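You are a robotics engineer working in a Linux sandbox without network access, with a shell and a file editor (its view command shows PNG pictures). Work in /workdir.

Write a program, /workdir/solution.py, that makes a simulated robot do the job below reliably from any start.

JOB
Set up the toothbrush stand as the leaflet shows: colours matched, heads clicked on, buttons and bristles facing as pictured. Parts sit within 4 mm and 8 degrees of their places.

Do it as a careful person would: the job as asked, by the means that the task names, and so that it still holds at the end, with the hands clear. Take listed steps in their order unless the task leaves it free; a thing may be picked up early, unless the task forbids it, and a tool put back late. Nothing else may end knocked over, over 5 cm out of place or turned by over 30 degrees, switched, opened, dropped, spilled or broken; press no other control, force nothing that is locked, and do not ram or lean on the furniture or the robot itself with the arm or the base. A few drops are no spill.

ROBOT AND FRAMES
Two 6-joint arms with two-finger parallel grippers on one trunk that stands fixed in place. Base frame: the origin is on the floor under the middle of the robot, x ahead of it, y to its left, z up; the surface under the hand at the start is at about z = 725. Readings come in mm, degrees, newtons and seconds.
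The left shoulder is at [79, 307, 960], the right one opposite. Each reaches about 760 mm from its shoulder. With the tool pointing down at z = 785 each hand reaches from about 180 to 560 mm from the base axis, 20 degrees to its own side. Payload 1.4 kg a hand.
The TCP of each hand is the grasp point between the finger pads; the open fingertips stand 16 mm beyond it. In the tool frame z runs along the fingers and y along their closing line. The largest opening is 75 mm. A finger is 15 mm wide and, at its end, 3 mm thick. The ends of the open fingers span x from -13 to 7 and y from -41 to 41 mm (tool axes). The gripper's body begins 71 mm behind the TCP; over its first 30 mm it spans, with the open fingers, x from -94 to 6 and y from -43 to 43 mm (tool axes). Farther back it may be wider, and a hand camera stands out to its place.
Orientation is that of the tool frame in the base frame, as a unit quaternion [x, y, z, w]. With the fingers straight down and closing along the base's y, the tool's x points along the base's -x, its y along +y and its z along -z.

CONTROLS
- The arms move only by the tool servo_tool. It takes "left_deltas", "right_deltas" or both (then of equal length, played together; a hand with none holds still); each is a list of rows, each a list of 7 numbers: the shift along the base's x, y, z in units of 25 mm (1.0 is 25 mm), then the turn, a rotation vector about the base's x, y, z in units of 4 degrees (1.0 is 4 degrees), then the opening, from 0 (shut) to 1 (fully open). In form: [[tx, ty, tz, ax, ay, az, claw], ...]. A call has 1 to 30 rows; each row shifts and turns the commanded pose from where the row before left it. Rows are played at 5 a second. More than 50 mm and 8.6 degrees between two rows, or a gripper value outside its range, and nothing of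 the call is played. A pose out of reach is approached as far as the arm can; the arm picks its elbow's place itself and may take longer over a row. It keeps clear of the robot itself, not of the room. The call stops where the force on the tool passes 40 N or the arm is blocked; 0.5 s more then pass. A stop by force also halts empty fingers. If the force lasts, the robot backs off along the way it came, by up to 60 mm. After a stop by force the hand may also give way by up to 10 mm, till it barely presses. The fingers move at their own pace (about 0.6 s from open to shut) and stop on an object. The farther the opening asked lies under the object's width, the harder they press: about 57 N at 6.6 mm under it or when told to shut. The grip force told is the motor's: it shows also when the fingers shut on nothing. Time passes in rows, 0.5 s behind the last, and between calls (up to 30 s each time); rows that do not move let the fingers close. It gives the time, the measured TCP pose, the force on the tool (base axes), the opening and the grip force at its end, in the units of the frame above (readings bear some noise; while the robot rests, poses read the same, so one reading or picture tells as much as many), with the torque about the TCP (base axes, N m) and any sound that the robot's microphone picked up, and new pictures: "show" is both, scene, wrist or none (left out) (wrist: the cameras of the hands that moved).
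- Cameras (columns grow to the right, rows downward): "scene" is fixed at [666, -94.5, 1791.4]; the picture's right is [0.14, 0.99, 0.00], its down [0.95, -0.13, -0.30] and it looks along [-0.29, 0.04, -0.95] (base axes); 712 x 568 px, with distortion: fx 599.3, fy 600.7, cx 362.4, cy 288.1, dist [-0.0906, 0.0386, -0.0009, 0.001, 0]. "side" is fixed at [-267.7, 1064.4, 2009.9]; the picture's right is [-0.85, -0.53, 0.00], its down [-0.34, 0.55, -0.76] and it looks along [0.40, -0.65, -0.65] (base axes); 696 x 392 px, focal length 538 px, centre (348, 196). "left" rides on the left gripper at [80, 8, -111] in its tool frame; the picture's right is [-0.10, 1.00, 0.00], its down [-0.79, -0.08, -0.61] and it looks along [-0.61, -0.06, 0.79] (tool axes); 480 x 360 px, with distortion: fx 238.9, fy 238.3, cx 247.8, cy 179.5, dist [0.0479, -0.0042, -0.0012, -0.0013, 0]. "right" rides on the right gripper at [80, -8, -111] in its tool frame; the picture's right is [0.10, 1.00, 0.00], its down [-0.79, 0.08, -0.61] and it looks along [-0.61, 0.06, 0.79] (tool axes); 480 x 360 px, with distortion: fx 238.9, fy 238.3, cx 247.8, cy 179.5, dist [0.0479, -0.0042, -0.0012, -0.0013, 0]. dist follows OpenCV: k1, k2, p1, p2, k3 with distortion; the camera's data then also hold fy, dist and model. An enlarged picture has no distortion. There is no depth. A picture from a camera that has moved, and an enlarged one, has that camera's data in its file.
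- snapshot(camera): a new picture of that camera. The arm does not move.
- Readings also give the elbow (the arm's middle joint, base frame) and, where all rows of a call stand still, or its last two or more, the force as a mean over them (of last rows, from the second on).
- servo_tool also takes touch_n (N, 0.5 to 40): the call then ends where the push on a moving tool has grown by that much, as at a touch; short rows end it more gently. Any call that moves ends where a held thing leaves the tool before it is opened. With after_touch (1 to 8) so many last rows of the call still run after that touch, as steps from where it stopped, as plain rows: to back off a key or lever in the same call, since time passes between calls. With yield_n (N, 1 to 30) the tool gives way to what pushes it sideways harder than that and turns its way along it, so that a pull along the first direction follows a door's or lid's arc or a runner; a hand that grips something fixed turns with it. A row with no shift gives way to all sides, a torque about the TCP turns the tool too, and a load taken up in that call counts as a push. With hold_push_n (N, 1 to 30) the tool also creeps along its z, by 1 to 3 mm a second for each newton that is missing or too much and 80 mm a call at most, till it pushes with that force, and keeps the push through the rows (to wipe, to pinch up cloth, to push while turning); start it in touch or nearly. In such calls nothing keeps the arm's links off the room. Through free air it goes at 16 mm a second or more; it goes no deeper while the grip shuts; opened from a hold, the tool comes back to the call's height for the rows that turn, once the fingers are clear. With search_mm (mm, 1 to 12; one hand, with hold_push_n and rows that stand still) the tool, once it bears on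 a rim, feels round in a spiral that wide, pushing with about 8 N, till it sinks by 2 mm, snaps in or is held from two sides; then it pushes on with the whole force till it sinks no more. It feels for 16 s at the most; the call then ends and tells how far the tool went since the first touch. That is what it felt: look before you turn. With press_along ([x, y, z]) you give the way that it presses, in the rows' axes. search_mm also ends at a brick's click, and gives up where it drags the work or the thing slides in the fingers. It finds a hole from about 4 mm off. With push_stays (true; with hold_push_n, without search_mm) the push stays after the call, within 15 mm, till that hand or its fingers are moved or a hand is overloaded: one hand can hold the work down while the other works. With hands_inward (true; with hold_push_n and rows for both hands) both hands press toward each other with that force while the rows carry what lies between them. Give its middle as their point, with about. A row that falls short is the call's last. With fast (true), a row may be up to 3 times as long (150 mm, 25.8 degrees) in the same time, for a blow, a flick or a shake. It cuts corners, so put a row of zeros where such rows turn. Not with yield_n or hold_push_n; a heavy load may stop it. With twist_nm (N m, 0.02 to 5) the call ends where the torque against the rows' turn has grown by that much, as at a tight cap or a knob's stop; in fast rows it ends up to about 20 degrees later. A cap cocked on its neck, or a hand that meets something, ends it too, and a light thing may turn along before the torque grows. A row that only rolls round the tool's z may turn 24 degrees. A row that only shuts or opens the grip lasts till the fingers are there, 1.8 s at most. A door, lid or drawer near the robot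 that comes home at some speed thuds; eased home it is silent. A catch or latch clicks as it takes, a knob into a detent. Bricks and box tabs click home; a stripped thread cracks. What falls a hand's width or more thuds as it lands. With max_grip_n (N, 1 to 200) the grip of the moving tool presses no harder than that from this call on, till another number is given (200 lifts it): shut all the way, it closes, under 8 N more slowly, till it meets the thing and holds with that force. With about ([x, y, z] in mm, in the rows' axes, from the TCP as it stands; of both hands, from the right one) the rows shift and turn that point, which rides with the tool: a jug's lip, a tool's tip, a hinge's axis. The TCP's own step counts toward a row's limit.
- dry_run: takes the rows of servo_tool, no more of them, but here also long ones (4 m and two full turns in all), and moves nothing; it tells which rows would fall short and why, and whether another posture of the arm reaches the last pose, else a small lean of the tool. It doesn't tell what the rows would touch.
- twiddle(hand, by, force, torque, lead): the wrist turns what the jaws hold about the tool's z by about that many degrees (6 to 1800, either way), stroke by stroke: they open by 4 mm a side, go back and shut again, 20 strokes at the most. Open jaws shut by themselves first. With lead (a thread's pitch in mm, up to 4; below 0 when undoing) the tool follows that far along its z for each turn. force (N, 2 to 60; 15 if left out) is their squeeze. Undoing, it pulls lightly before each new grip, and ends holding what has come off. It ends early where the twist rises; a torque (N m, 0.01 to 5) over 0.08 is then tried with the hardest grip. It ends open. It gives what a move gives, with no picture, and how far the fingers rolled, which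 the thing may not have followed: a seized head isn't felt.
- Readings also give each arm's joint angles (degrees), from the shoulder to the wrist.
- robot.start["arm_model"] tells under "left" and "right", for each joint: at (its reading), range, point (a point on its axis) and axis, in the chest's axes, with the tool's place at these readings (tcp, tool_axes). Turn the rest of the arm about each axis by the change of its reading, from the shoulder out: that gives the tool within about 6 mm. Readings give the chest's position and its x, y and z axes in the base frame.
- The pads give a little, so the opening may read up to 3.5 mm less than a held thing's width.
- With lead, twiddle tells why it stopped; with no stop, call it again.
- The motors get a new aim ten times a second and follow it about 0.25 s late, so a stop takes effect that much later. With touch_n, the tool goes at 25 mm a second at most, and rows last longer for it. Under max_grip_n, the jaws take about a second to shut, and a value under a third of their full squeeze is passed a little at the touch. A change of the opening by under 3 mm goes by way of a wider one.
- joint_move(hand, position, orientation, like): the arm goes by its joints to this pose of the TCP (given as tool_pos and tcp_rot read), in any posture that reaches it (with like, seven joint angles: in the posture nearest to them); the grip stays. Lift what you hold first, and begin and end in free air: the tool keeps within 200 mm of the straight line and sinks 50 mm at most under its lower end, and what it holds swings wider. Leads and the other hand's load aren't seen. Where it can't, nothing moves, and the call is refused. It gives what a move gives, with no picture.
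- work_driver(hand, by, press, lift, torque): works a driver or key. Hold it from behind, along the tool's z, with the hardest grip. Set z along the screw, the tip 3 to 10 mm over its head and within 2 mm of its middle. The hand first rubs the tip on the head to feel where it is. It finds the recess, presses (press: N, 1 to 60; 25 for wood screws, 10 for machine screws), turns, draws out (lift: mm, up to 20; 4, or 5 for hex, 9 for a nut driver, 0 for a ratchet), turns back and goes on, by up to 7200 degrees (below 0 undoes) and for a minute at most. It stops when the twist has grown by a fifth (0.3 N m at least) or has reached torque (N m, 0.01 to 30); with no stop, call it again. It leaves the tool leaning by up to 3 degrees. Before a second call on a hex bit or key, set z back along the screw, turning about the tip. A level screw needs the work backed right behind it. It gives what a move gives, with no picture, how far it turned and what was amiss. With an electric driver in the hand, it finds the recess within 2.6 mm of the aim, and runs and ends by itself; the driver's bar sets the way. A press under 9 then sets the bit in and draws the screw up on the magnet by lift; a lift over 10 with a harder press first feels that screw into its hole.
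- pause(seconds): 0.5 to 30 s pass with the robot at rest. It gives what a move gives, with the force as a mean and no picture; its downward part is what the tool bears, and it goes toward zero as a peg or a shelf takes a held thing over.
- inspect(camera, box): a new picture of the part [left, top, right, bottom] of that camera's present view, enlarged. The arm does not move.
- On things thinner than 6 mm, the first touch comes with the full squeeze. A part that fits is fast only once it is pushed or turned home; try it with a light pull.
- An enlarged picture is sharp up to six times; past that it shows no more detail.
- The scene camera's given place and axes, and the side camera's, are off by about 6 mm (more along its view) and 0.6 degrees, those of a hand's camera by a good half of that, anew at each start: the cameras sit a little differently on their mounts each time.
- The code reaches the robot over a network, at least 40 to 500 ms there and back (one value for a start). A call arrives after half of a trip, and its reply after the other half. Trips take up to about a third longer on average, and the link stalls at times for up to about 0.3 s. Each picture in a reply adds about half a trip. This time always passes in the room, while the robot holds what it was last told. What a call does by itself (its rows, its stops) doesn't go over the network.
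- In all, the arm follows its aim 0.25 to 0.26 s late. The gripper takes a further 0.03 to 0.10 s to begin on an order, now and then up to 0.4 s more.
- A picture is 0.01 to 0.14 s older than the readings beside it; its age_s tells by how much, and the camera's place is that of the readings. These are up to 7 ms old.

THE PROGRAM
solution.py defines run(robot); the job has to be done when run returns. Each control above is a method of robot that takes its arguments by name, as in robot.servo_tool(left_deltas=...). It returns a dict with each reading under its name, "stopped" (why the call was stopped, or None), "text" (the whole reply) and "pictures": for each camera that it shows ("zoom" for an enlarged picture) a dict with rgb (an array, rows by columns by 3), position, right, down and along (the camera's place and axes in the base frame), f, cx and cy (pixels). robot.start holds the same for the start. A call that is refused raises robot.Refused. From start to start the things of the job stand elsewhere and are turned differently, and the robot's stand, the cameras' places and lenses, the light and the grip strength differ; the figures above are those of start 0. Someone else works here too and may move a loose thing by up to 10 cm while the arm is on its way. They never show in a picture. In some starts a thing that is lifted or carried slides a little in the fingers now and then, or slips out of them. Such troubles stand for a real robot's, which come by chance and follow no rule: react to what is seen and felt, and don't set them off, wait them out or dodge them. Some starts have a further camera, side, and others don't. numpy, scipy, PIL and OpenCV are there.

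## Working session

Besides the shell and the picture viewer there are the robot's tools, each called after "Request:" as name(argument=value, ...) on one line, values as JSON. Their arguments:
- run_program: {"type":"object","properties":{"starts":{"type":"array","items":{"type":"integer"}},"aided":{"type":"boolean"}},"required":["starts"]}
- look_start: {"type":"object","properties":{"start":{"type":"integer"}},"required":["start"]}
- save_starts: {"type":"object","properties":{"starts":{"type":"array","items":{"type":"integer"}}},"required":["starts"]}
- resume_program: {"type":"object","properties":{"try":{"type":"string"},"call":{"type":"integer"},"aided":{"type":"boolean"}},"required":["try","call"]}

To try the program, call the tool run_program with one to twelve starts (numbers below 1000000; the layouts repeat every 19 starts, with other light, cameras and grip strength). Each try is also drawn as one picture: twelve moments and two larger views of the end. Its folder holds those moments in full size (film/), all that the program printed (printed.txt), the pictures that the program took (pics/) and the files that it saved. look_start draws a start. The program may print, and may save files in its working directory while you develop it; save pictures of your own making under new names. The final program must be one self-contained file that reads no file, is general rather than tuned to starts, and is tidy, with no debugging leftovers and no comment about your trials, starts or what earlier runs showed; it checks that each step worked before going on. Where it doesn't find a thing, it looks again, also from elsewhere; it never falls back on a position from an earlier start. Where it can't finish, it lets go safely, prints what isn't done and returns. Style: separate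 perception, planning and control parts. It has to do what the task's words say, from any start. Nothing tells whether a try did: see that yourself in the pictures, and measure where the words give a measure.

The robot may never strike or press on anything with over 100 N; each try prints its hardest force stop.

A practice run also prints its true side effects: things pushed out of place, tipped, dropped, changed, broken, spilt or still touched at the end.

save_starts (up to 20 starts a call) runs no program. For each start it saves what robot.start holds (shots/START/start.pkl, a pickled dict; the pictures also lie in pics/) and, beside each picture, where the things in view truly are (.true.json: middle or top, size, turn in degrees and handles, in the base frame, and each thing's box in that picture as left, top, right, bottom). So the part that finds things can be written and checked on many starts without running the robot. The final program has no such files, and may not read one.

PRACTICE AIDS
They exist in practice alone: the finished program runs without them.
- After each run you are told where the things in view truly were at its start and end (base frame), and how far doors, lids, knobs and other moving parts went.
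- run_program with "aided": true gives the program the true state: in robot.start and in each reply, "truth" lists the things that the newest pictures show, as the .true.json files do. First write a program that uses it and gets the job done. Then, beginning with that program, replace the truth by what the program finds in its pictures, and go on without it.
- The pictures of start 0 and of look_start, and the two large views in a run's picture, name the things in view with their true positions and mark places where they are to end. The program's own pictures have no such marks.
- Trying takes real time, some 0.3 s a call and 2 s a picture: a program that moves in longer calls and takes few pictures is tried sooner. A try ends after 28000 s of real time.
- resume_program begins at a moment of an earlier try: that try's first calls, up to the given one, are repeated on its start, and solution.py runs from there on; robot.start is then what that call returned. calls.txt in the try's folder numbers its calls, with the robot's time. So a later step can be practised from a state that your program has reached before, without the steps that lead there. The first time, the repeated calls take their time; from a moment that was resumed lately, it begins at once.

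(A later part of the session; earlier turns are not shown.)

View /workdir/tmp/a.png

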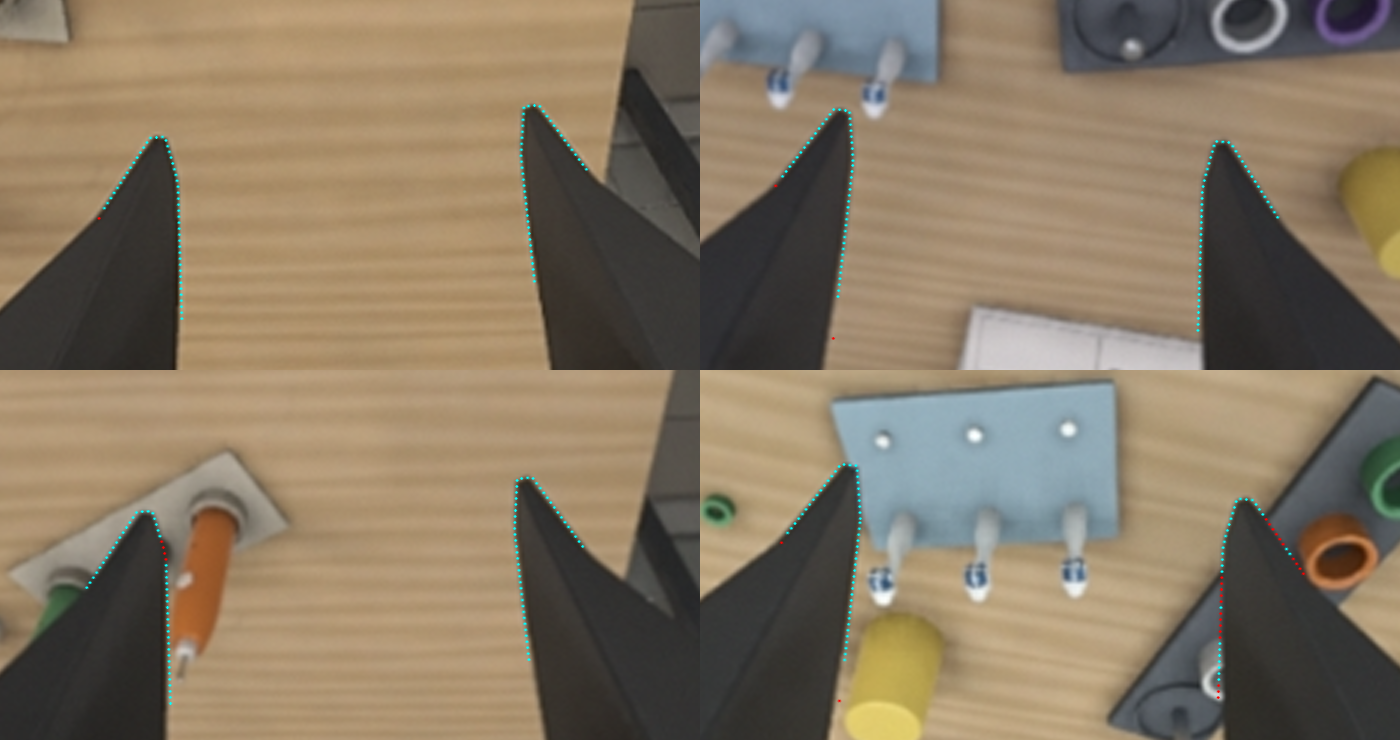

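```bash
cd /workdir && ls . src dev runs && cat src/10_geometry.py src/20_models.py
```

```text
.:
dev
pics
runs
shots
solution.py
src
start0
tmp

dev:
__pycache__
calib.py
ctl.py
kin.py
load.py
shape.json
shape.py

runs:
002_start10
003_start16
004_start0
005_start0
006_start14
006_start15
006_start7
008_start0
008_start1
008_start13
008_start14
008_start2
008_start3
008_start4
008_start5
008_start6
008_start7
008_start8
008_start9
009_start0

src:
10_geometry.py
20_models.py
30_belief.py
40_vision.py
import itertools

import cv2
import numpy as np
from scipy import ndimage
from scipy.spatial import ConvexHull
from scipy.spatial.transform import Rotation

# =====================================================================
# Geometry. Poses are 4 x 4 matrices in mm; a twist is (shift, turn in rad).
# =====================================================================

DEG = np.pi / 180
UP = np.array([0.0, 0.0, 1.0])


def norm(vectors):
    return np.linalg.norm(vectors, axis=-1)


def unit(vectors):
    return vectors / np.maximum(norm(vectors), 1e-9)[..., None]


def wrap(degrees):
    return (degrees + 180) % 360 - 180


def frame(rotation=np.eye(3), position=(0, 0, 0)):
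    rotation, position = np.asarray(rotation, float), np.asarray(position, float)
    pose = np.zeros(np.broadcast_shapes(rotation.shape[:-2], position.shape[:-1]) + (4, 4))
    pose[..., :3, :3], pose[..., :3, 3], pose[..., 3, 3] = rotation, position, 1
    return pose


def shift(x=0.0, y=0.0, z=0.0):
    return frame(position=np.stack(np.broadcast_arrays(x, y, z), -1))


def turn(axis, degrees):
    """Pose turned about axis 'x', 'y' or 'z'; degrees may be an array."""
    angle = np.asarray(degrees, float) * DEG
    i, j = {'x': (1, 2), 'y': (2, 0), 'z': (0, 1)}[axis]
    pose = np.tile(np.eye(4), angle.shape + (1, 1))
    pose[..., i, i] = pose[..., j, j] = np.cos(angle)
    pose[..., j, i], pose[..., i, j] = np.sin(angle), -np.sin(angle)
    return pose


def inverse(pose):
    back = np.swapaxes(pose[..., :3, :3], -1, -2)
    return frame(back, -(back @ pose[..., :3, 3:])[..., 0])


def apply(pose, points):
    """Points (n, 3) carried by one pose or by each of a stack of poses."""
    return points @ np.swapaxes(pose[..., :3, :3], -1, -2) + pose[..., None, :3, 3]


def from_twist(twist):
    return frame(Rotation.from_rotvec(twist[3:]).as_matrix(), twist[:3])


def to_twist(pose):
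    return np.r_[pose[:3, 3], Rotation.from_matrix(pose[:3, :3]).as_rotvec()]


def adjoint(pose):
    """Carries a twist from the pose's own axes into those it is given in."""
    rotation = pose[:3, :3]
    matrix = np.zeros((6, 6))
    matrix[:3, :3] = matrix[3:, 3:] = rotation
    matrix[:3, 3:] = np.cross(pose[:3, 3], rotation.T).T
    return matrix


def gap_between(a, b):
    """Shift (mm) and rotation vector (degrees) from pose a to pose b, in base axes."""
    return b[:3, 3] - a[:3, 3], Rotation.from_matrix(b[:3, :3] @ a[:3, :3].T).as_rotvec() / DEG


def moved(pose, offset=(0, 0, 0), rotation=(0, 0, 0)):
    """The pose shifted, and turned about its own origin, in base axes."""
    spin = Rotation.from_rotvec(np.asarray(rotation, float) * DEG).as_matrix()
    return frame(spin @ pose[..., :3, :3], pose[..., :3, 3] + offset)


def yaw_of(pose):
    return np.arctan2(pose[..., 1, 0], pose[..., 0, 0]) / DEG


def lean_of(pose):
    return np.arccos(np.clip(pose[..., 2, 2], -1, 1)) / DEG


def spread(xy, z, lean, yaw):
    """Standard deviations of a twist from mm and degrees."""
    return np.array([xy, xy, z, lean * DEG, lean * DEG, yaw * DEG])


# ---------------------------------------------------------------------
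# The arms: base yaw, shoulder, elbow, wrist pitch, wrist yaw, roll (degrees)
# ---------------------------------------------------------------------

HANDS = ('left', 'right')
OTHER = {'left': 'right', 'right': 'left'}
ARM_BASE = {'left': np.array([60.0, 300.0, 960.0]), 'right': np.array([60.0, -300.0, 960.0])}
SHOULDER, UPPER_ARM, FOREARM, WRIST, HAND = 20.0, 264.0, (245.0, 60.0), 74.0, (166.3, 44.0)
JOINT_AXES = 'zyyyzx'
JOINT_LOW = np.array([-148, -88, -88, -88, -88, -118])
JOINT_HIGH = np.array([148, 118, 85, 88, 88, 118])
LINKS = [shift(SHOULDER), shift(z=UPPER_ARM), shift(FOREARM[0], 0, FOREARM[1]), shift(WRIST), shift(),
         shift(HAND[0], 0, -HAND[1]) @ turn('y', 90)]


def arm_frames(hand, joints):
    """The frames of the six joints and, last, the tool."""
    pose, frames = frame(position=ARM_BASE[hand]), []
    for index, (axis, link) in enumerate(zip(JOINT_AXES, LINKS)):
        pose = pose @ turn(axis, joints[..., index])
        frames.append(pose)
        pose = pose @ link
    return frames + [pose]


def arm_jacobian(hand, joints):
    """Twist of the tool in its own axes for one radian of each joint."""
    *frames, tool = arm_frames(hand, joints)
    axes = np.array([pose[:3, 'xyz'.index(axis)] for pose, axis in zip(frames, JOINT_AXES)])
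    levers = tool[:3, 3] - np.array([pose[:3, 3] for pose in frames])
    return np.vstack([(np.cross(axes, levers) @ tool[:3, :3]).T, (axes @ tool[:3, :3]).T])


def arm_joints(hand, tool):
    """Joint angles for tool poses, and how far (mm) the wrist is inside its reach."""
    centre = tool[..., :3, 3] - HAND[1] * tool[..., :3, 0] - HAND[0] * tool[..., :3, 2] - ARM_BASE[hand]
    yaw = np.arctan2(centre[..., 1], centre[..., 0]) / DEG
    wrist = turn('z', -yaw) @ tool @ turn('y', -90)
    pitch = np.arctan2(-wrist[..., 2, 0], wrist[..., 0, 0])
    swing = np.arcsin(np.clip(wrist[..., 1, 0], -1, 1))
    roll = np.arctan2(-wrist[..., 1, 2], wrist[..., 1, 1])
    out = norm(centre[..., :2]) - SHOULDER - WRIST * np.cos(pitch)
    up = centre[..., 2] + WRIST * np.sin(pitch)
    span, forearm = np.hypot(out, up), np.hypot(*FOREARM)
    rise = np.arctan2(up, out) + np.arccos(np.clip(
        (UPPER_ARM ** 2 + span ** 2 - forearm ** 2) / (2 * UPPER_ARM * span), -1, 1))
    slope = np.arctan2(FOREARM[1], FOREARM[0]) - np.arctan2(up - UPPER_ARM * np.sin(rise),
                                                            out - UPPER_ARM * np.cos(rise))
    shoulder = np.pi / 2 - rise
    joints = np.stack([yaw * DEG, shoulder, slope - shoulder, pitch - slope, swing, roll], -1) / DEG
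    return wrap(joints), UPPER_ARM + forearm - span


def tool_pose(position, heading, tilt):
    """Fingers down, leaning forward by tilt toward the heading, closing level."""
    return frame((turn('z', heading) @ turn('y', 180 - np.asarray(tilt)))[..., :3, :3], position)


# =====================================================================
# Models: every thing is a list of convex solids in its own frame, with the
# origin in the middle of its foot, z up and the front toward -y.
# =====================================================================

TABLE_Z = 725.0
COLOURS = ('green', 'orange', 'purple')


class Solid:
    """A convex solid of one colour. The outline of a traced one is matched in pictures."""

    def __init__(self, colour, points, traced=True):
        hull = ConvexHull(points)
        self.colour, self.traced = colour, traced
        self.points = np.asarray(points, float)[hull.vertices]
        self.planes = np.unique(hull.equations.round(4), axis=0)
        self.centre = (self.points.min(0) + self.points.max(0)) / 2
        self.radius = norm(self.points - self.centre).max()

    def entry(self, origin, rays):
        """Where each unit ray from the origin enters the solid; inf where it misses."""
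        depth = np.full(len(rays), np.inf)
        offset = self.centre - origin
        near = offset @ offset - (rays @ offset) ** 2 < self.radius ** 2
        if near.any():
            slope = rays[near] @ self.planes[:, :3].T
            reach = -(self.planes[:, :3] @ origin + self.planes[:, 3]) / np.where(slope == 0, 1e-9, slope)
            enter = np.where(slope < 0, reach, -np.inf).max(1)
            leave = np.where(slope >= 0, reach, np.inf).min(1)
            depth[near] = np.where((enter < leave) & (enter > 0), enter, np.inf)
        return depth


def lathe(colour, profile, pose=np.eye(4), traced=True):
    """Solid of revolution from (radius, height) pairs."""
    angles = np.linspace(0, 2 * np.pi, 48 if traced else 12, endpoint=False)
    rims = [np.c_[radius * np.cos(angles), radius * np.sin(angles), np.full(len(angles), z)]
            for radius, z in profile]
    return Solid(colour, apply(pose, np.vstack(rims)), traced)


def block(colour, xs, ys, zs, traced=True):
    return Solid(colour, np.array(list(itertools.product(xs, ys, zs)), float), traced)


def plate(colour, length, width, bottom, top, bevel):
    cuts = ((bevel, 0, bevel), (0, bevel, bevel), (bevel, bevel, 0))
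    return Solid(colour, np.array([(sx * (length / 2 - dx), sy * (width / 2 - dy), z) for dx, dy, dz in cuts
                                   for sx in (-1, 1) for sy in (-1, 1) for z in (bottom + dz, top - dz)]))


def facing_front(z):
    """Pose whose z points to the front at this height."""
    return shift(z=z) @ turn('x', 90)


SOCKET_X = {'green': -117.5, 'orange': -62.5, 'purple': -7.5, 'white': 47.5}
PEG_X, STAND_FLOOR, SOCKET_TOP, PEG_TOP = 110.0, 12.0, 35.0, 60.0
HOLDER_X, HOLDER_FLOOR, HOLDER_TOP = (-65.0, 0.0, 65.0), 6.0, 20.0
RACK_X, RACK_Y, RACK_FLOOR, RACK_TOP = (-50.0, 0.0, 50.0), 27.5, 8.0, 22.0
SHOULDER_Z, NECK_Z, HANDLE_TOP, BUTTON_Z = 122.0, 130.0, 148.0, 82.0


def stand_solids():
    sockets = [lathe(colour, [(radius, STAND_FLOOR), (radius, SOCKET_TOP)], shift(x))
               for (colour, x), radius in zip(SOCKET_X.items(), (18.7, 18.7, 18.7, 19.2))]
    return [plate('slate', 305, 80, 0, STAND_FLOOR, 1.5), *sockets,
            lathe('steel', [(6, STAND_FLOOR), (6, PEG_TOP)], shift(PEG_X), traced=False)]


def holder_solids():
    cups = [lathe('white', [(19, 4), (19, HOLDER_TOP)], shift(x), traced=False) for x in HOLDER_X]
    return [plate('white', 200, 70, 1, 4, 0.5), *cups]


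def rack_solids():
    return [plate('sky', 150, 100, RACK_FLOOR - 3, RACK_FLOOR, 1)]


def handle_solids(colour):
    return [lathe(colour, [(13.5, 0), (13.5, 90), (12, 110.5), (9.4, SHOULDER_Z)]),
            lathe('white', [(5, SHOULDER_Z), (5, NECK_Z - 1), (4, NECK_Z)]),
            lathe('steel', [(1.9, NECK_Z), (1.9, HANDLE_TOP)], traced=False),
            lathe('white', [(5, 13.2), (5, 14.5)], facing_front(BUTTON_Z))]


def ring_solids(colour):
    return [lathe(colour, [(9, 0), (9, 8)])]


def head_solids():
    return [lathe('white', [(7, 0), (6.6, 20), (4.1, 33)]),
            lathe('white', [(4.1, 33), (3.2, 60)]),
            lathe('bristle', [(3, -4), (5.5, -2.5), (6.3, 0), (6.2, 12.8)], facing_front(64.5))]


def dispenser_solids():
    return [lathe('white', [(14, 0), (14, 33)]), lathe('teal', [(14, 33), (14, 43)]),
            lathe('white', [(14, 43), (14, 95), (12, 98)]), lathe('teal', [(12, 98), (12, 107.5), (9.2, 116)])]


def beaker_solids():
    return [lathe('yellow', [(28, 0), (23.8, 75), (23, 76)])]


def leaflet_solids():
    return [Solid('white', np.array([(x, y, z) for x in (-210, 210) for y, z in ((0, 0), (193, 0), (135, 265))]), False)]


def finger_solids(side, offset=0.0):
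    """One finger in the tool's axes with its pad at y = side * offset."""
    def piece(sections, traced):
        return Solid('dark', np.array([(x, side * (y + offset), z) for z, xs, ys in sections for x in xs for y in ys]),
                     traced)

    knuckle, middle = (-12, (-31, 6.5), (0, 6.7)), (-40, (-58, 6.5), (1.8, 18.5))
    return [piece([(16, (-3.5, 5.5), (0.3, 2.3)), (14.5, (-6, 6.5), (0, 3)), knuckle], True),
            piece([knuckle, middle], False),
            piece([middle, (-53, (-90, 6.5), (2.6, 24)), (-66, (-94, 6.5), (3, 24))], False)]


def hand_solids(hand):
    """The gripper without its fingers, and the camera on its stalk, in the tool's axes."""
    y = 8 if hand == 'left' else -8
    camera = apply(shift(80, y, -111) @ turn('y', -38), np.array(list(itertools.product((-13, 13), repeat=3))))
    return [block('dark', (-94, 8), (-43, 43), (-101, -66), traced=False),
            block('dark', (-98, -14), (-30, 30), (-200, -101), traced=False),
            block('dark', (-14, 66), (min(y, 0) - 6, max(y, 0) + 6), (-128, -106), traced=False),
            Solid('dark', camera, False)]


# Upper arm, forearm and wrist, each with the number of the joint frame that carries it.
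ARM_SOLIDS = [(1, block('dark', (-38, 38), (-45, 45), (-30, 300), traced=False)),
              (2, block('dark', (-35, 280), (-42, 42), (20, 98), traced=False)),
              (3, block('dark', (-35, 112), (-38, 38), (-32, 98), traced=False))]
```

```bash
cd /workdir && cat src/30_belief.py src/40_vision.py
```

```text
# =====================================================================
# Perception, part 1: one Kalman filter over the errors of the arms and the
# cameras and over the poses of all things.
# =====================================================================


class Node:
    """A frame that hangs on a parent (None: the room) and may have solids."""

    def __init__(self, name, local, parent=None, solids=()):
        self.name, self.local, self.parent, self.solids = name, local, parent, list(solids)
        self.slots = None

    @property
    def pose(self):
        return self.local if self.parent is None else self.parent.pose @ self.local

    def jacobian(self, size):
        """Twist of this frame, in its own axes, for a change of each state."""
        matrix = np.zeros((6, size))
        if self.parent is not None:
            matrix += adjoint(inverse(self.local)) @ self.parent.jacobian(size)
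        if self.slots is not None:
            matrix[:, self.slots] += np.eye(6)
        return matrix

    def correct(self, change):
        self.local = self.local @ from_twist(change)

    def rides_on(self, node):
        return self is node or (self.parent is not None and self.parent.rides_on(node))


class Hand(Node):
    """The true tool frame. Its states are the joints' offsets, a steady error and a drifting error in base
    axes, and the play of the base joint."""

    DEVIATION = np.r_[np.full(6, 1.6 * DEG), spread(6.5, 6.5, 0.6, 0.6), spread(1.6, 1.6, 0.25, 0.25), 0.1 * DEG]

    def __init__(self, name):
        super().__init__(name, np.eye(4), solids=hand_solids(name))
        self.errors, self.reading, self.opening = np.zeros(len(self.DEVIATION)), None, 0.0
        self.fingers = {side: finger_solids(side) for side in (-1, 1)}

    def true_joints(self, reading):
        joints = arm_joints(self.name, reading)[0]
        along = reading[:3, 2]
        heading = turn('z', joints[0])[:3, :3]
        pitch = sum(joints[1:4]) * DEG
        sag = 0.42 * (0.45 * np.cos(pitch) + 0.65 * along @ heading[:, 0]), 0.9 * np.sin(pitch) * -along @ heading[:, 1]
        return joints + self.errors[:6] / DEG + (self.errors[18] / DEG, 0, 0, *sag, 0)

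    def true_pose(self, reading):
        error = self.errors[6:12] + self.errors[12:18]
        return moved(arm_frames(self.name, self.true_joints(reading))[-1], error[:3], error[3:] / DEG)

    def reading_for(self, pose):
        """What the motors must read for the tool to be truly at this pose."""
        reading = pose
        for _ in range(3):
            reading = moved(reading, *gap_between(self.true_pose(reading), pose))
        return reading

    def jacobian(self, size):
        joints = arm_jacobian(self.name, self.true_joints(self.reading))
        base = adjoint(frame(self.local[:3, :3].T))
        matrix = np.zeros((6, size))
        matrix[:, self.slots] = np.hstack([joints, base, base, joints[:, :1]])
        return matrix

    def correct(self, change):
        self.errors = self.errors + change
        self.local = self.true_pose(self.reading)

    def take_reading(self, reading, belief):
        before, self.reading = self.reading, reading
        offset, rotation = gap_between(reading if before is None else before, reading)
        way = norm(offset) + 3 * norm(rotation)
        keep = np.ones(len(self.errors))
        if way > 0.6:
            keep[12:18], keep[18] = np.exp(-way / 400), np.exp(-way / 1.5)
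        belief.fade(self, keep, self.DEVIATION)
        self.correct((keep - 1) * self.errors)

    def placed(self):
        """All solids of this arm with their poses."""
        frames = arm_frames(self.name, self.true_joints(self.reading))
        return ([(solid, self.local) for solid in self.solids] + [(solid, frames[k]) for k, solid in ARM_SOLIDS]
                + [(solid, self.local @ shift(y=side * self.opening / 2))
                   for side, solids in self.fingers.items() for solid in solids])


class Belief:
    def __init__(self):
        self.nodes, self.covariance = [], np.zeros((0, 0))

    def add(self, node, deviation):
        size = len(self.covariance)
        node.slots = np.arange(size, size + len(deviation))
        self.covariance = np.pad(self.covariance, (0, len(deviation)))
        self.nodes.append(node)
        self.loosen(node, deviation)
        return node

    def loosen(self, node, deviation):
        self.covariance[node.slots, node.slots] += np.square(deviation)

    def fade(self, node, keep, deviation):
        """Keeps only a share of what is known of each of the node's states."""
        self.covariance[node.slots, :] *= keep[:, None]
        self.covariance[:, node.slots] *= keep
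        self.loosen(node, deviation * np.sqrt(1 - keep ** 2))

    def reset(self, node, parent, local, deviation):
        """Forgets all that was known of a node and starts it anew."""
        node.parent, node.local = parent, local
        self.fade(node, np.zeros(6), deviation)

    def relative(self, node, reference):
        """Pose of the node in the reference's frame (None: the room), with its Jacobian."""
        size = len(self.covariance)
        if reference is None:
            return node.pose, node.jacobian(size)
        pose = inverse(reference.pose) @ node.pose
        return pose, node.jacobian(size) - adjoint(inverse(pose)) @ reference.jacobian(size)

    def doubt(self, node, reference):
        jacobian = self.relative(node, reference)[1]
        return jacobian @ self.covariance @ jacobian.T

    def hang(self, node, parent):
        """From now on the node moves with this parent; it stays where it is."""
        node.local, jacobian = self.relative(node, parent)
        node.parent = parent
        self.covariance[node.slots, :] = jacobian @ self.covariance
        self.covariance[:, node.slots] = self.covariance @ jacobian.T

    def update(self, jacobian, information, pull):
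        """Takes in a measurement of jacobian @ state, given as information and information @ value."""
        shared = self.covariance @ jacobian.T
        gain = shared @ np.linalg.inv(np.eye(len(pull)) + information @ jacobian @ shared)
        change = gain @ pull
        self.covariance -= gain @ information @ shared.T
        self.covariance = (self.covariance + self.covariance.T) / 2
        for node in self.nodes:
            node.correct(change[node.slots])

    def pin(self, node, reference, pose, deviation):
        """Takes in that the node lies at this pose in the reference's frame."""
        now, jacobian = self.relative(node, reference)
        information = np.diag(1 / np.square(deviation))
        self.update(jacobian, information, information @ to_twist(inverse(now) @ pose))


# =====================================================================
# Perception, part 2: colours in a picture, and outlines matched to it.
# =====================================================================

# Colours as (log red/green, log blue/green, log brightness) against the table's wood: mean, deviation.
PALETTE = {
    'wood': ((0.005, -0.005, -0.06), (0.03, 0.04, 0.2)),
    'green': ((-0.52, -0.08, -0.6), (0.12, 0.08, 0.33)),
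    'orange': ((0.34, -0.31, -0.55), (0.08, 0.11, 0.33)),
    'purple': ((0.09, 0.63, -0.6), (0.06, 0.11, 0.33)),
    'yellow': ((0.0, -0.41, -0.2), (0.04, 0.08, 0.28)),
    'teal': ((-0.59, 0.35, -0.26), (0.1, 0.045, 0.22)),
    'blue': ((-0.5, 0.55, -0.6), (0.13, 0.08, 0.28)),
    'white': ((-0.12, 0.19, 0.05), (0.035, 0.045, 0.27)),
    'sky': ((-0.275, 0.3, 0.02), (0.03, 0.03, 0.17)),
    'slate': ((-0.16, 0.26, -0.62), (0.028, 0.04, 0.22)),
    'black': ((-0.1, 0.18, -1.25), (0.04, 0.06, 0.33)),
}


def colour_features(rgb):
    logs = np.log(np.asarray(rgb, np.float32) + 6)
    red, green, blue = logs[..., 0], logs[..., 1], logs[..., 2]
    return np.stack([red - green, blue - green, (red + green + blue) / 3], -1)


def wood_colour(pictures):
    """The commonest warm colour in the pictures: the table, which serves as the white balance."""
    features = np.vstack([colour_features(picture['rgb'][::4, ::4]).reshape(-1, 3) for picture in pictures])
    warm = features[(features[:, 0] - features[:, 1] > 0.24) & (features[:, 2] > 4.0)]
    if not len(warm):
        return None
    colour = np.median(warm, 0)
    for _ in range(5):
        colour = np.median(warm[np.argsort(norm((warm - colour) * (1, 1, 0.1)))[:len(warm) // 2 + 1]], 0)
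    return colour


def picture_pose(picture):
    axes = np.column_stack([picture['right'], picture['down'], picture['along']])
    return frame(Rotation.from_matrix(axes).as_matrix(), picture['position'])


def sample(image, pixels):
    """Bilinear samples of an image at an array (..., 2) of pixels."""
    flat = pixels.reshape(-1, 2).astype(np.float32)
    rows = np.resize(flat, (len(flat) // 1024 + 1, 1024, 2))
    values = cv2.remap(image, rows, None, cv2.INTER_LINEAR, borderMode=cv2.BORDER_REPLICATE)
    return values.reshape(-1, *image.shape[2:])[:len(flat)].reshape(pixels.shape[:-1] + image.shape[2:])


class View:
    """A picture without distortion, with each pixel's share in each colour."""

    def __init__(self, picture, camera, wood):
        self.camera, self.focal = camera, float(picture['f'])
        self.centre = np.array([picture['cx'], picture['cy']]) - 0.5
        self.rgb = picture['rgb'].astype(np.float32)
        self.size = np.array(self.rgb.shape[1::-1])
        valid = np.ones(self.rgb.shape[:2], np.float32)
        if picture.get('dist') is not None:
            lens, ideal = (np.array([[self.focal, 0, self.centre[0]], [0, fy, self.centre[1]], [0, 0, 1]])
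                           for fy in (picture['fy'], self.focal))
            maps = cv2.initUndistortRectifyMap(lens, np.array(picture['dist'], float), None, ideal,
                                               tuple(map(int, self.size)), cv2.CV_32FC1)
            self.rgb = cv2.remap(self.rgb, *maps, cv2.INTER_CUBIC, borderMode=cv2.BORDER_REPLICATE).clip(0, 255)
            valid = cv2.remap(valid, *maps, cv2.INTER_NEAREST)
        self.inland = cv2.erode(valid, np.ones((9, 9), np.uint8), borderValue=0)
        self.features = colour_features(cv2.GaussianBlur(self.rgb, (0, 0), 0.7)) - wood.astype(np.float32)
        likelihood = {name: (1 + np.square((self.features - np.float32(mean)) / np.float32(deviation)).sum(-1) / 8)
                      ** -5.5 / np.float32(np.prod(deviation)) for name, (mean, deviation) in PALETTE.items()}
        total = sum(likelihood.values()) + 0.5
        self.share = {name: value / total for name, value in likelihood.items()}
        self.share['bristle'] = self.share['blue'] + self.share['white']
        self.share['dark'] = self.share['black'] + self.share['slate']

    def project(self, points):
        return self.centre + self.focal * points[..., :2] / np.maximum(points[..., 2:], 1)

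    def rays(self, pixels):
        flat = (pixels - self.centre) / self.focal
        return unit(np.concatenate([flat, np.ones(flat.shape[:-1] + (1,))], -1))

    def contains(self, pixels):
        return sample(self.inland, pixels.clip(-1, 2000)) > 0.5

    def motion(self, pose, points):
        """How the pixels of a thing's points move with its twist: (n, 2, 6)."""
        seen = apply(pose, points)
        lens = np.zeros((len(points), 2, 3))
        lens[:, 0, 0] = lens[:, 1, 1] = 1
        lens[:, :, 2] = -seen[:, :2] / seen[:, 2:]
        linear = lens * (self.focal / seen[:, 2])[:, None, None] @ pose[:3, :3]
        return np.concatenate([linear, np.cross(points[:, None], linear)], -1)


def first_hits(rays, placed):
    """For rays from the camera: depth and index of the nearest of (solid, pose in the camera's frame)."""
    depth, index = np.full(len(rays), np.inf), np.full(len(rays), -1)
    for number, (solid, pose) in enumerate(placed):
        entry = solid.entry(-pose[:3, 3] @ pose[:3, :3], rays @ pose[:3, :3])
        nearer = entry < depth
        depth[nearer], index[nearer] = entry[nearer], number
    return depth, index


class Outline:
    """Points on the visible outline of a thing, with outward normals and the colour inside."""

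    def __init__(self, view, solids, pose, others):
        placed = [(solid, pose) for solid in solids] + others
        pieces = [piece for number, solid in enumerate(solids)
                  if solid.traced and (piece := self._trace(view, solid, pose, number)) is not None]
        if not pieces:
            self.points = np.zeros((0, 3))
            return
        points, normals, owner, inset, pitch = (np.concatenate(column) for column in zip(*pieces))
        seen = apply(pose, points)
        pixels, step = view.project(seen), normals * inset[:, None]
        depth, hit = first_hits(view.rays(np.vstack([pixels - step, pixels + step])), placed)
        inner, outer = np.split(hit, 2)
        colours = np.array([solid.colour for solid, _ in placed] + ['nothing'])
        covered = (outer >= len(solids)) & (depth[len(points):] < norm(seen) - 4)
        keep = (inner == owner) & (colours[outer] != colours[owner]) & ~covered
        self.points, self.normals, self.inset, self.pitch = points[keep], normals[keep], inset[keep], pitch[keep]
        self.owner, self.colours = owner[keep], colours[owner[keep]]

    @staticmethod
    def _trace(view, solid, pose, number):
        seen = apply(pose, solid.points)
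        if seen[:, 2].min() < 10:
            return None
        pixels = view.project(seen)
        order = cv2.convexHull(pixels.astype(np.float32), returnPoints=False).ravel()
        corners, ends = pixels[order], np.roll(order, -1)
        sides = pixels[ends] - corners
        lengths = norm(sides)
        thickness = 2 * cv2.contourArea(corners.astype(np.float32)) / lengths.sum()
        spacing = np.clip(min(lengths.sum(), 1500) / 120, 2, None)
        along = np.arange(spacing / 2, lengths.sum(), spacing)
        side = np.searchsorted(np.cumsum(lengths), along)
        part = (along - (np.cumsum(lengths) - lengths)[side]) / lengths[side]
        first, last = order[side], ends[side]
        part = part * seen[first, 2] / (part * seen[first, 2] + (1 - part) * seen[last, 2])
        points = solid.points[first] + part[:, None] * (solid.points[last] - solid.points[first])
        normals = unit(sides[side]) @ [[0, -1], [1, 0]]
        seen = apply(pose, points)
        keep = view.contains(view.project(seen))
        if thickness < 1.2 or not keep.any():
            return None
        count = keep.sum()
        return (points[keep], normals[keep], np.full(count, number),
                np.full(count, np.clip(0.5 * thickness, 1.3, 3.0)), spacing * seen[keep, 2] / view.focal)

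    def __len__(self):
        return len(self.points)

    def shares(self, view, pixels):
        """Each point's own colour's share at pixels (n, ..., 2)."""
        values = np.zeros(pixels.shape[:-1], np.float32)
        for colour in set(self.colours):
            chosen = self.colours == colour
            values[chosen] = sample(view.share[colour], pixels[chosen])
        return values

    def sides(self, view, pixels, least=0.0):
        """The share of its own colour just inside and just outside each point, at pixels (n, k, 2)."""
        step = (self.normals * np.maximum(self.inset, least)[:, None])[:, None]
        return self.shares(view, pixels - step), self.shares(view, pixels + step)

    def edges(self, view, pixels, reach):
        """The best edge near each pixel along its normal: offset and quality from 0 to 1."""
        offsets = np.arange(-2 * reach - 3, 2 * reach + 3.1, 0.5)
        line = pixels[:, None] + offsets[:, None] * self.normals[:, None]
        across = (self.normals @ [[0, 1], [-1, 0]])[:, None]
        profile = sum(sample(view.rgb, line + side * across) for side in (-0.8, 0, 0.8)) / 3
        slope = 2 * ndimage.gaussian_filter1d(profile, 1.5, axis=1, order=1)
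        strength = np.sqrt(np.square(slope).sum(-1) - 0.6 * np.square(slope.sum(-1)) / 3)
        before, middle, after = strength[:, :-2], strength[:, 1:-1], strength[:, 2:]
        inside, outside = self.sides(view, line[:, 1:-1])
        quality = ((middle > before) & (middle >= after)) * middle ** 2 / (middle ** 2 + 6) \
            * np.sqrt((inside * (1 - 0.95 * outside)).clip(0, 1))
        best = (quality * np.sqrt(middle) * np.exp(-0.5 * (offsets[1:-1] / reach) ** 2)).argmax(1)
        at = np.arange(len(best)), best
        fine = 0.25 * (before[at] - after[at]) / np.minimum(before[at] - 2 * middle[at] + after[at], -1e-6)
        return offsets[1:-1][best] + fine.clip(-0.25, 0.25), quality[at]


class Match:
    """A thing's outline fitted to a view, starting from its expected pose in the camera's frame.

    twist is the correction to that pose, information what the view tells of it, and support the share
    of the visible outline that was found."""

    def __init__(self, view, solids, pose, doubt, others):
        self.twist, self.information, self.support, self.count = np.zeros(6), np.zeros((6, 6)), 0.0, 0
        self.pull, self.surprise = np.zeros(6), 0.0
        outline = Outline(view, solids, pose, others)
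        if len(outline) < 8:
            return
        prior = np.linalg.inv(doubt + np.diag(spread(0.02, 0.02, 0.01, 0.01) ** 2))
        slide, blur = self._slide(view, outline, pose, doubt)
        for round_, reach in enumerate((np.clip(blur, 2.5, 12), np.clip(blur / 2, 2, 6), 2.0, 1.5)):
            now = pose @ from_twist(self.twist)
            if round_ in (1, 3):
                outline = Outline(view, solids, now, others)
                if len(outline) < 8:
                    self.count = 0
                    return
            self._fit(view, outline, now, prior, slide if round_ == 0 else np.zeros(2), reach)
        self.outline, self.surprise = outline, self.twist @ prior @ self.twist

    @staticmethod
    def _slide(view, outline, pose, doubt):
        """The shift of the whole outline that fits best, and how much it may still be out of shape."""
        motion = view.motion(pose, outline.points)
        common = motion.mean(0)
        scatter = common @ doubt @ common.T + np.eye(2)
        rest = np.einsum('ni,nij->nj', outline.normals, motion - common)
        blur = 1.5 * np.sqrt(np.percentile(np.einsum('ni,ij,nj->n', rest, doubt, rest), 80))
        pixels = view.project(apply(pose, outline.points))
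        slide, span = np.zeros(2), np.minimum(3.5 * np.sqrt(np.diag(scatter)), 150)
        while True:
            step = max(1.0, span.max() / 16)
            slides = slide + np.stack(np.meshgrid(*[np.arange(-(s // step), s // step + 1) * step for s in span]),
                                      -1).reshape(-1, 2)
            inside, outside = outline.sides(view, pixels[:, None] + slides, 0.7 * max(step, blur))
            score = (inside - outside).mean(0)
            score -= 0.008 * np.einsum('ni,ij,nj->n', slides, np.linalg.inv(scatter), slides)
            slide = slides[score.argmax()]
            if step <= 1.5:
                return slide, blur
            span = np.full(2, 1.5 * step)

    def _fit(self, view, outline, now, prior, slide, reach):
        seen = apply(now, outline.points)
        offsets, quality = outline.edges(view, view.project(seen) + slide, reach)
        rows = np.einsum('ni,nij->nj', outline.normals, view.motion(now, outline.points))
        wanted = offsets + outline.normals @ slide + rows @ self.twist
        rows = np.c_[rows, np.ones(len(rows))]                  # the last unknown: how far all edges swell
        noise = np.hypot(0.3, 0.08 * view.focal / seen[:, 2])
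        weight = quality * np.minimum(outline.pitch / 8, 1) / noise ** 2
        prior = np.pad(prior, (0, 1))
        prior[6, 6] = 1 / 0.3 ** 2
        miss = offsets
        for scale in np.geomspace(2 * reach, max(reach / 2, 0.7), 6):
            trust = weight / (1 + (miss / np.maximum(scale, 1.5 * noise)) ** 2) ** 2
            normal, pull = rows.T * trust @ rows, rows.T * trust @ wanted
            solution = np.linalg.solve(normal + prior, pull)
            miss = wanted - rows @ solution
        swell = normal[:6, 6] / (normal[6, 6] + prior[6, 6])
        self.twist = solution[:6]
        self.information, self.pull = normal[:6, :6] - np.outer(swell, normal[6, :6]), pull[:6] - swell * pull[6]
        self.found = (quality > 0.25) & (np.abs(miss) < np.maximum(1.2, 3 * noise))
        blended = np.minimum(*outline.sides(view, view.project(seen)[:, None]))[:, 0] > 0.5
        self.count = (self.found | ~blended).sum()
        self.support, self.miss = self.found.sum() / max(self.count, 1), miss + solution[6]
```

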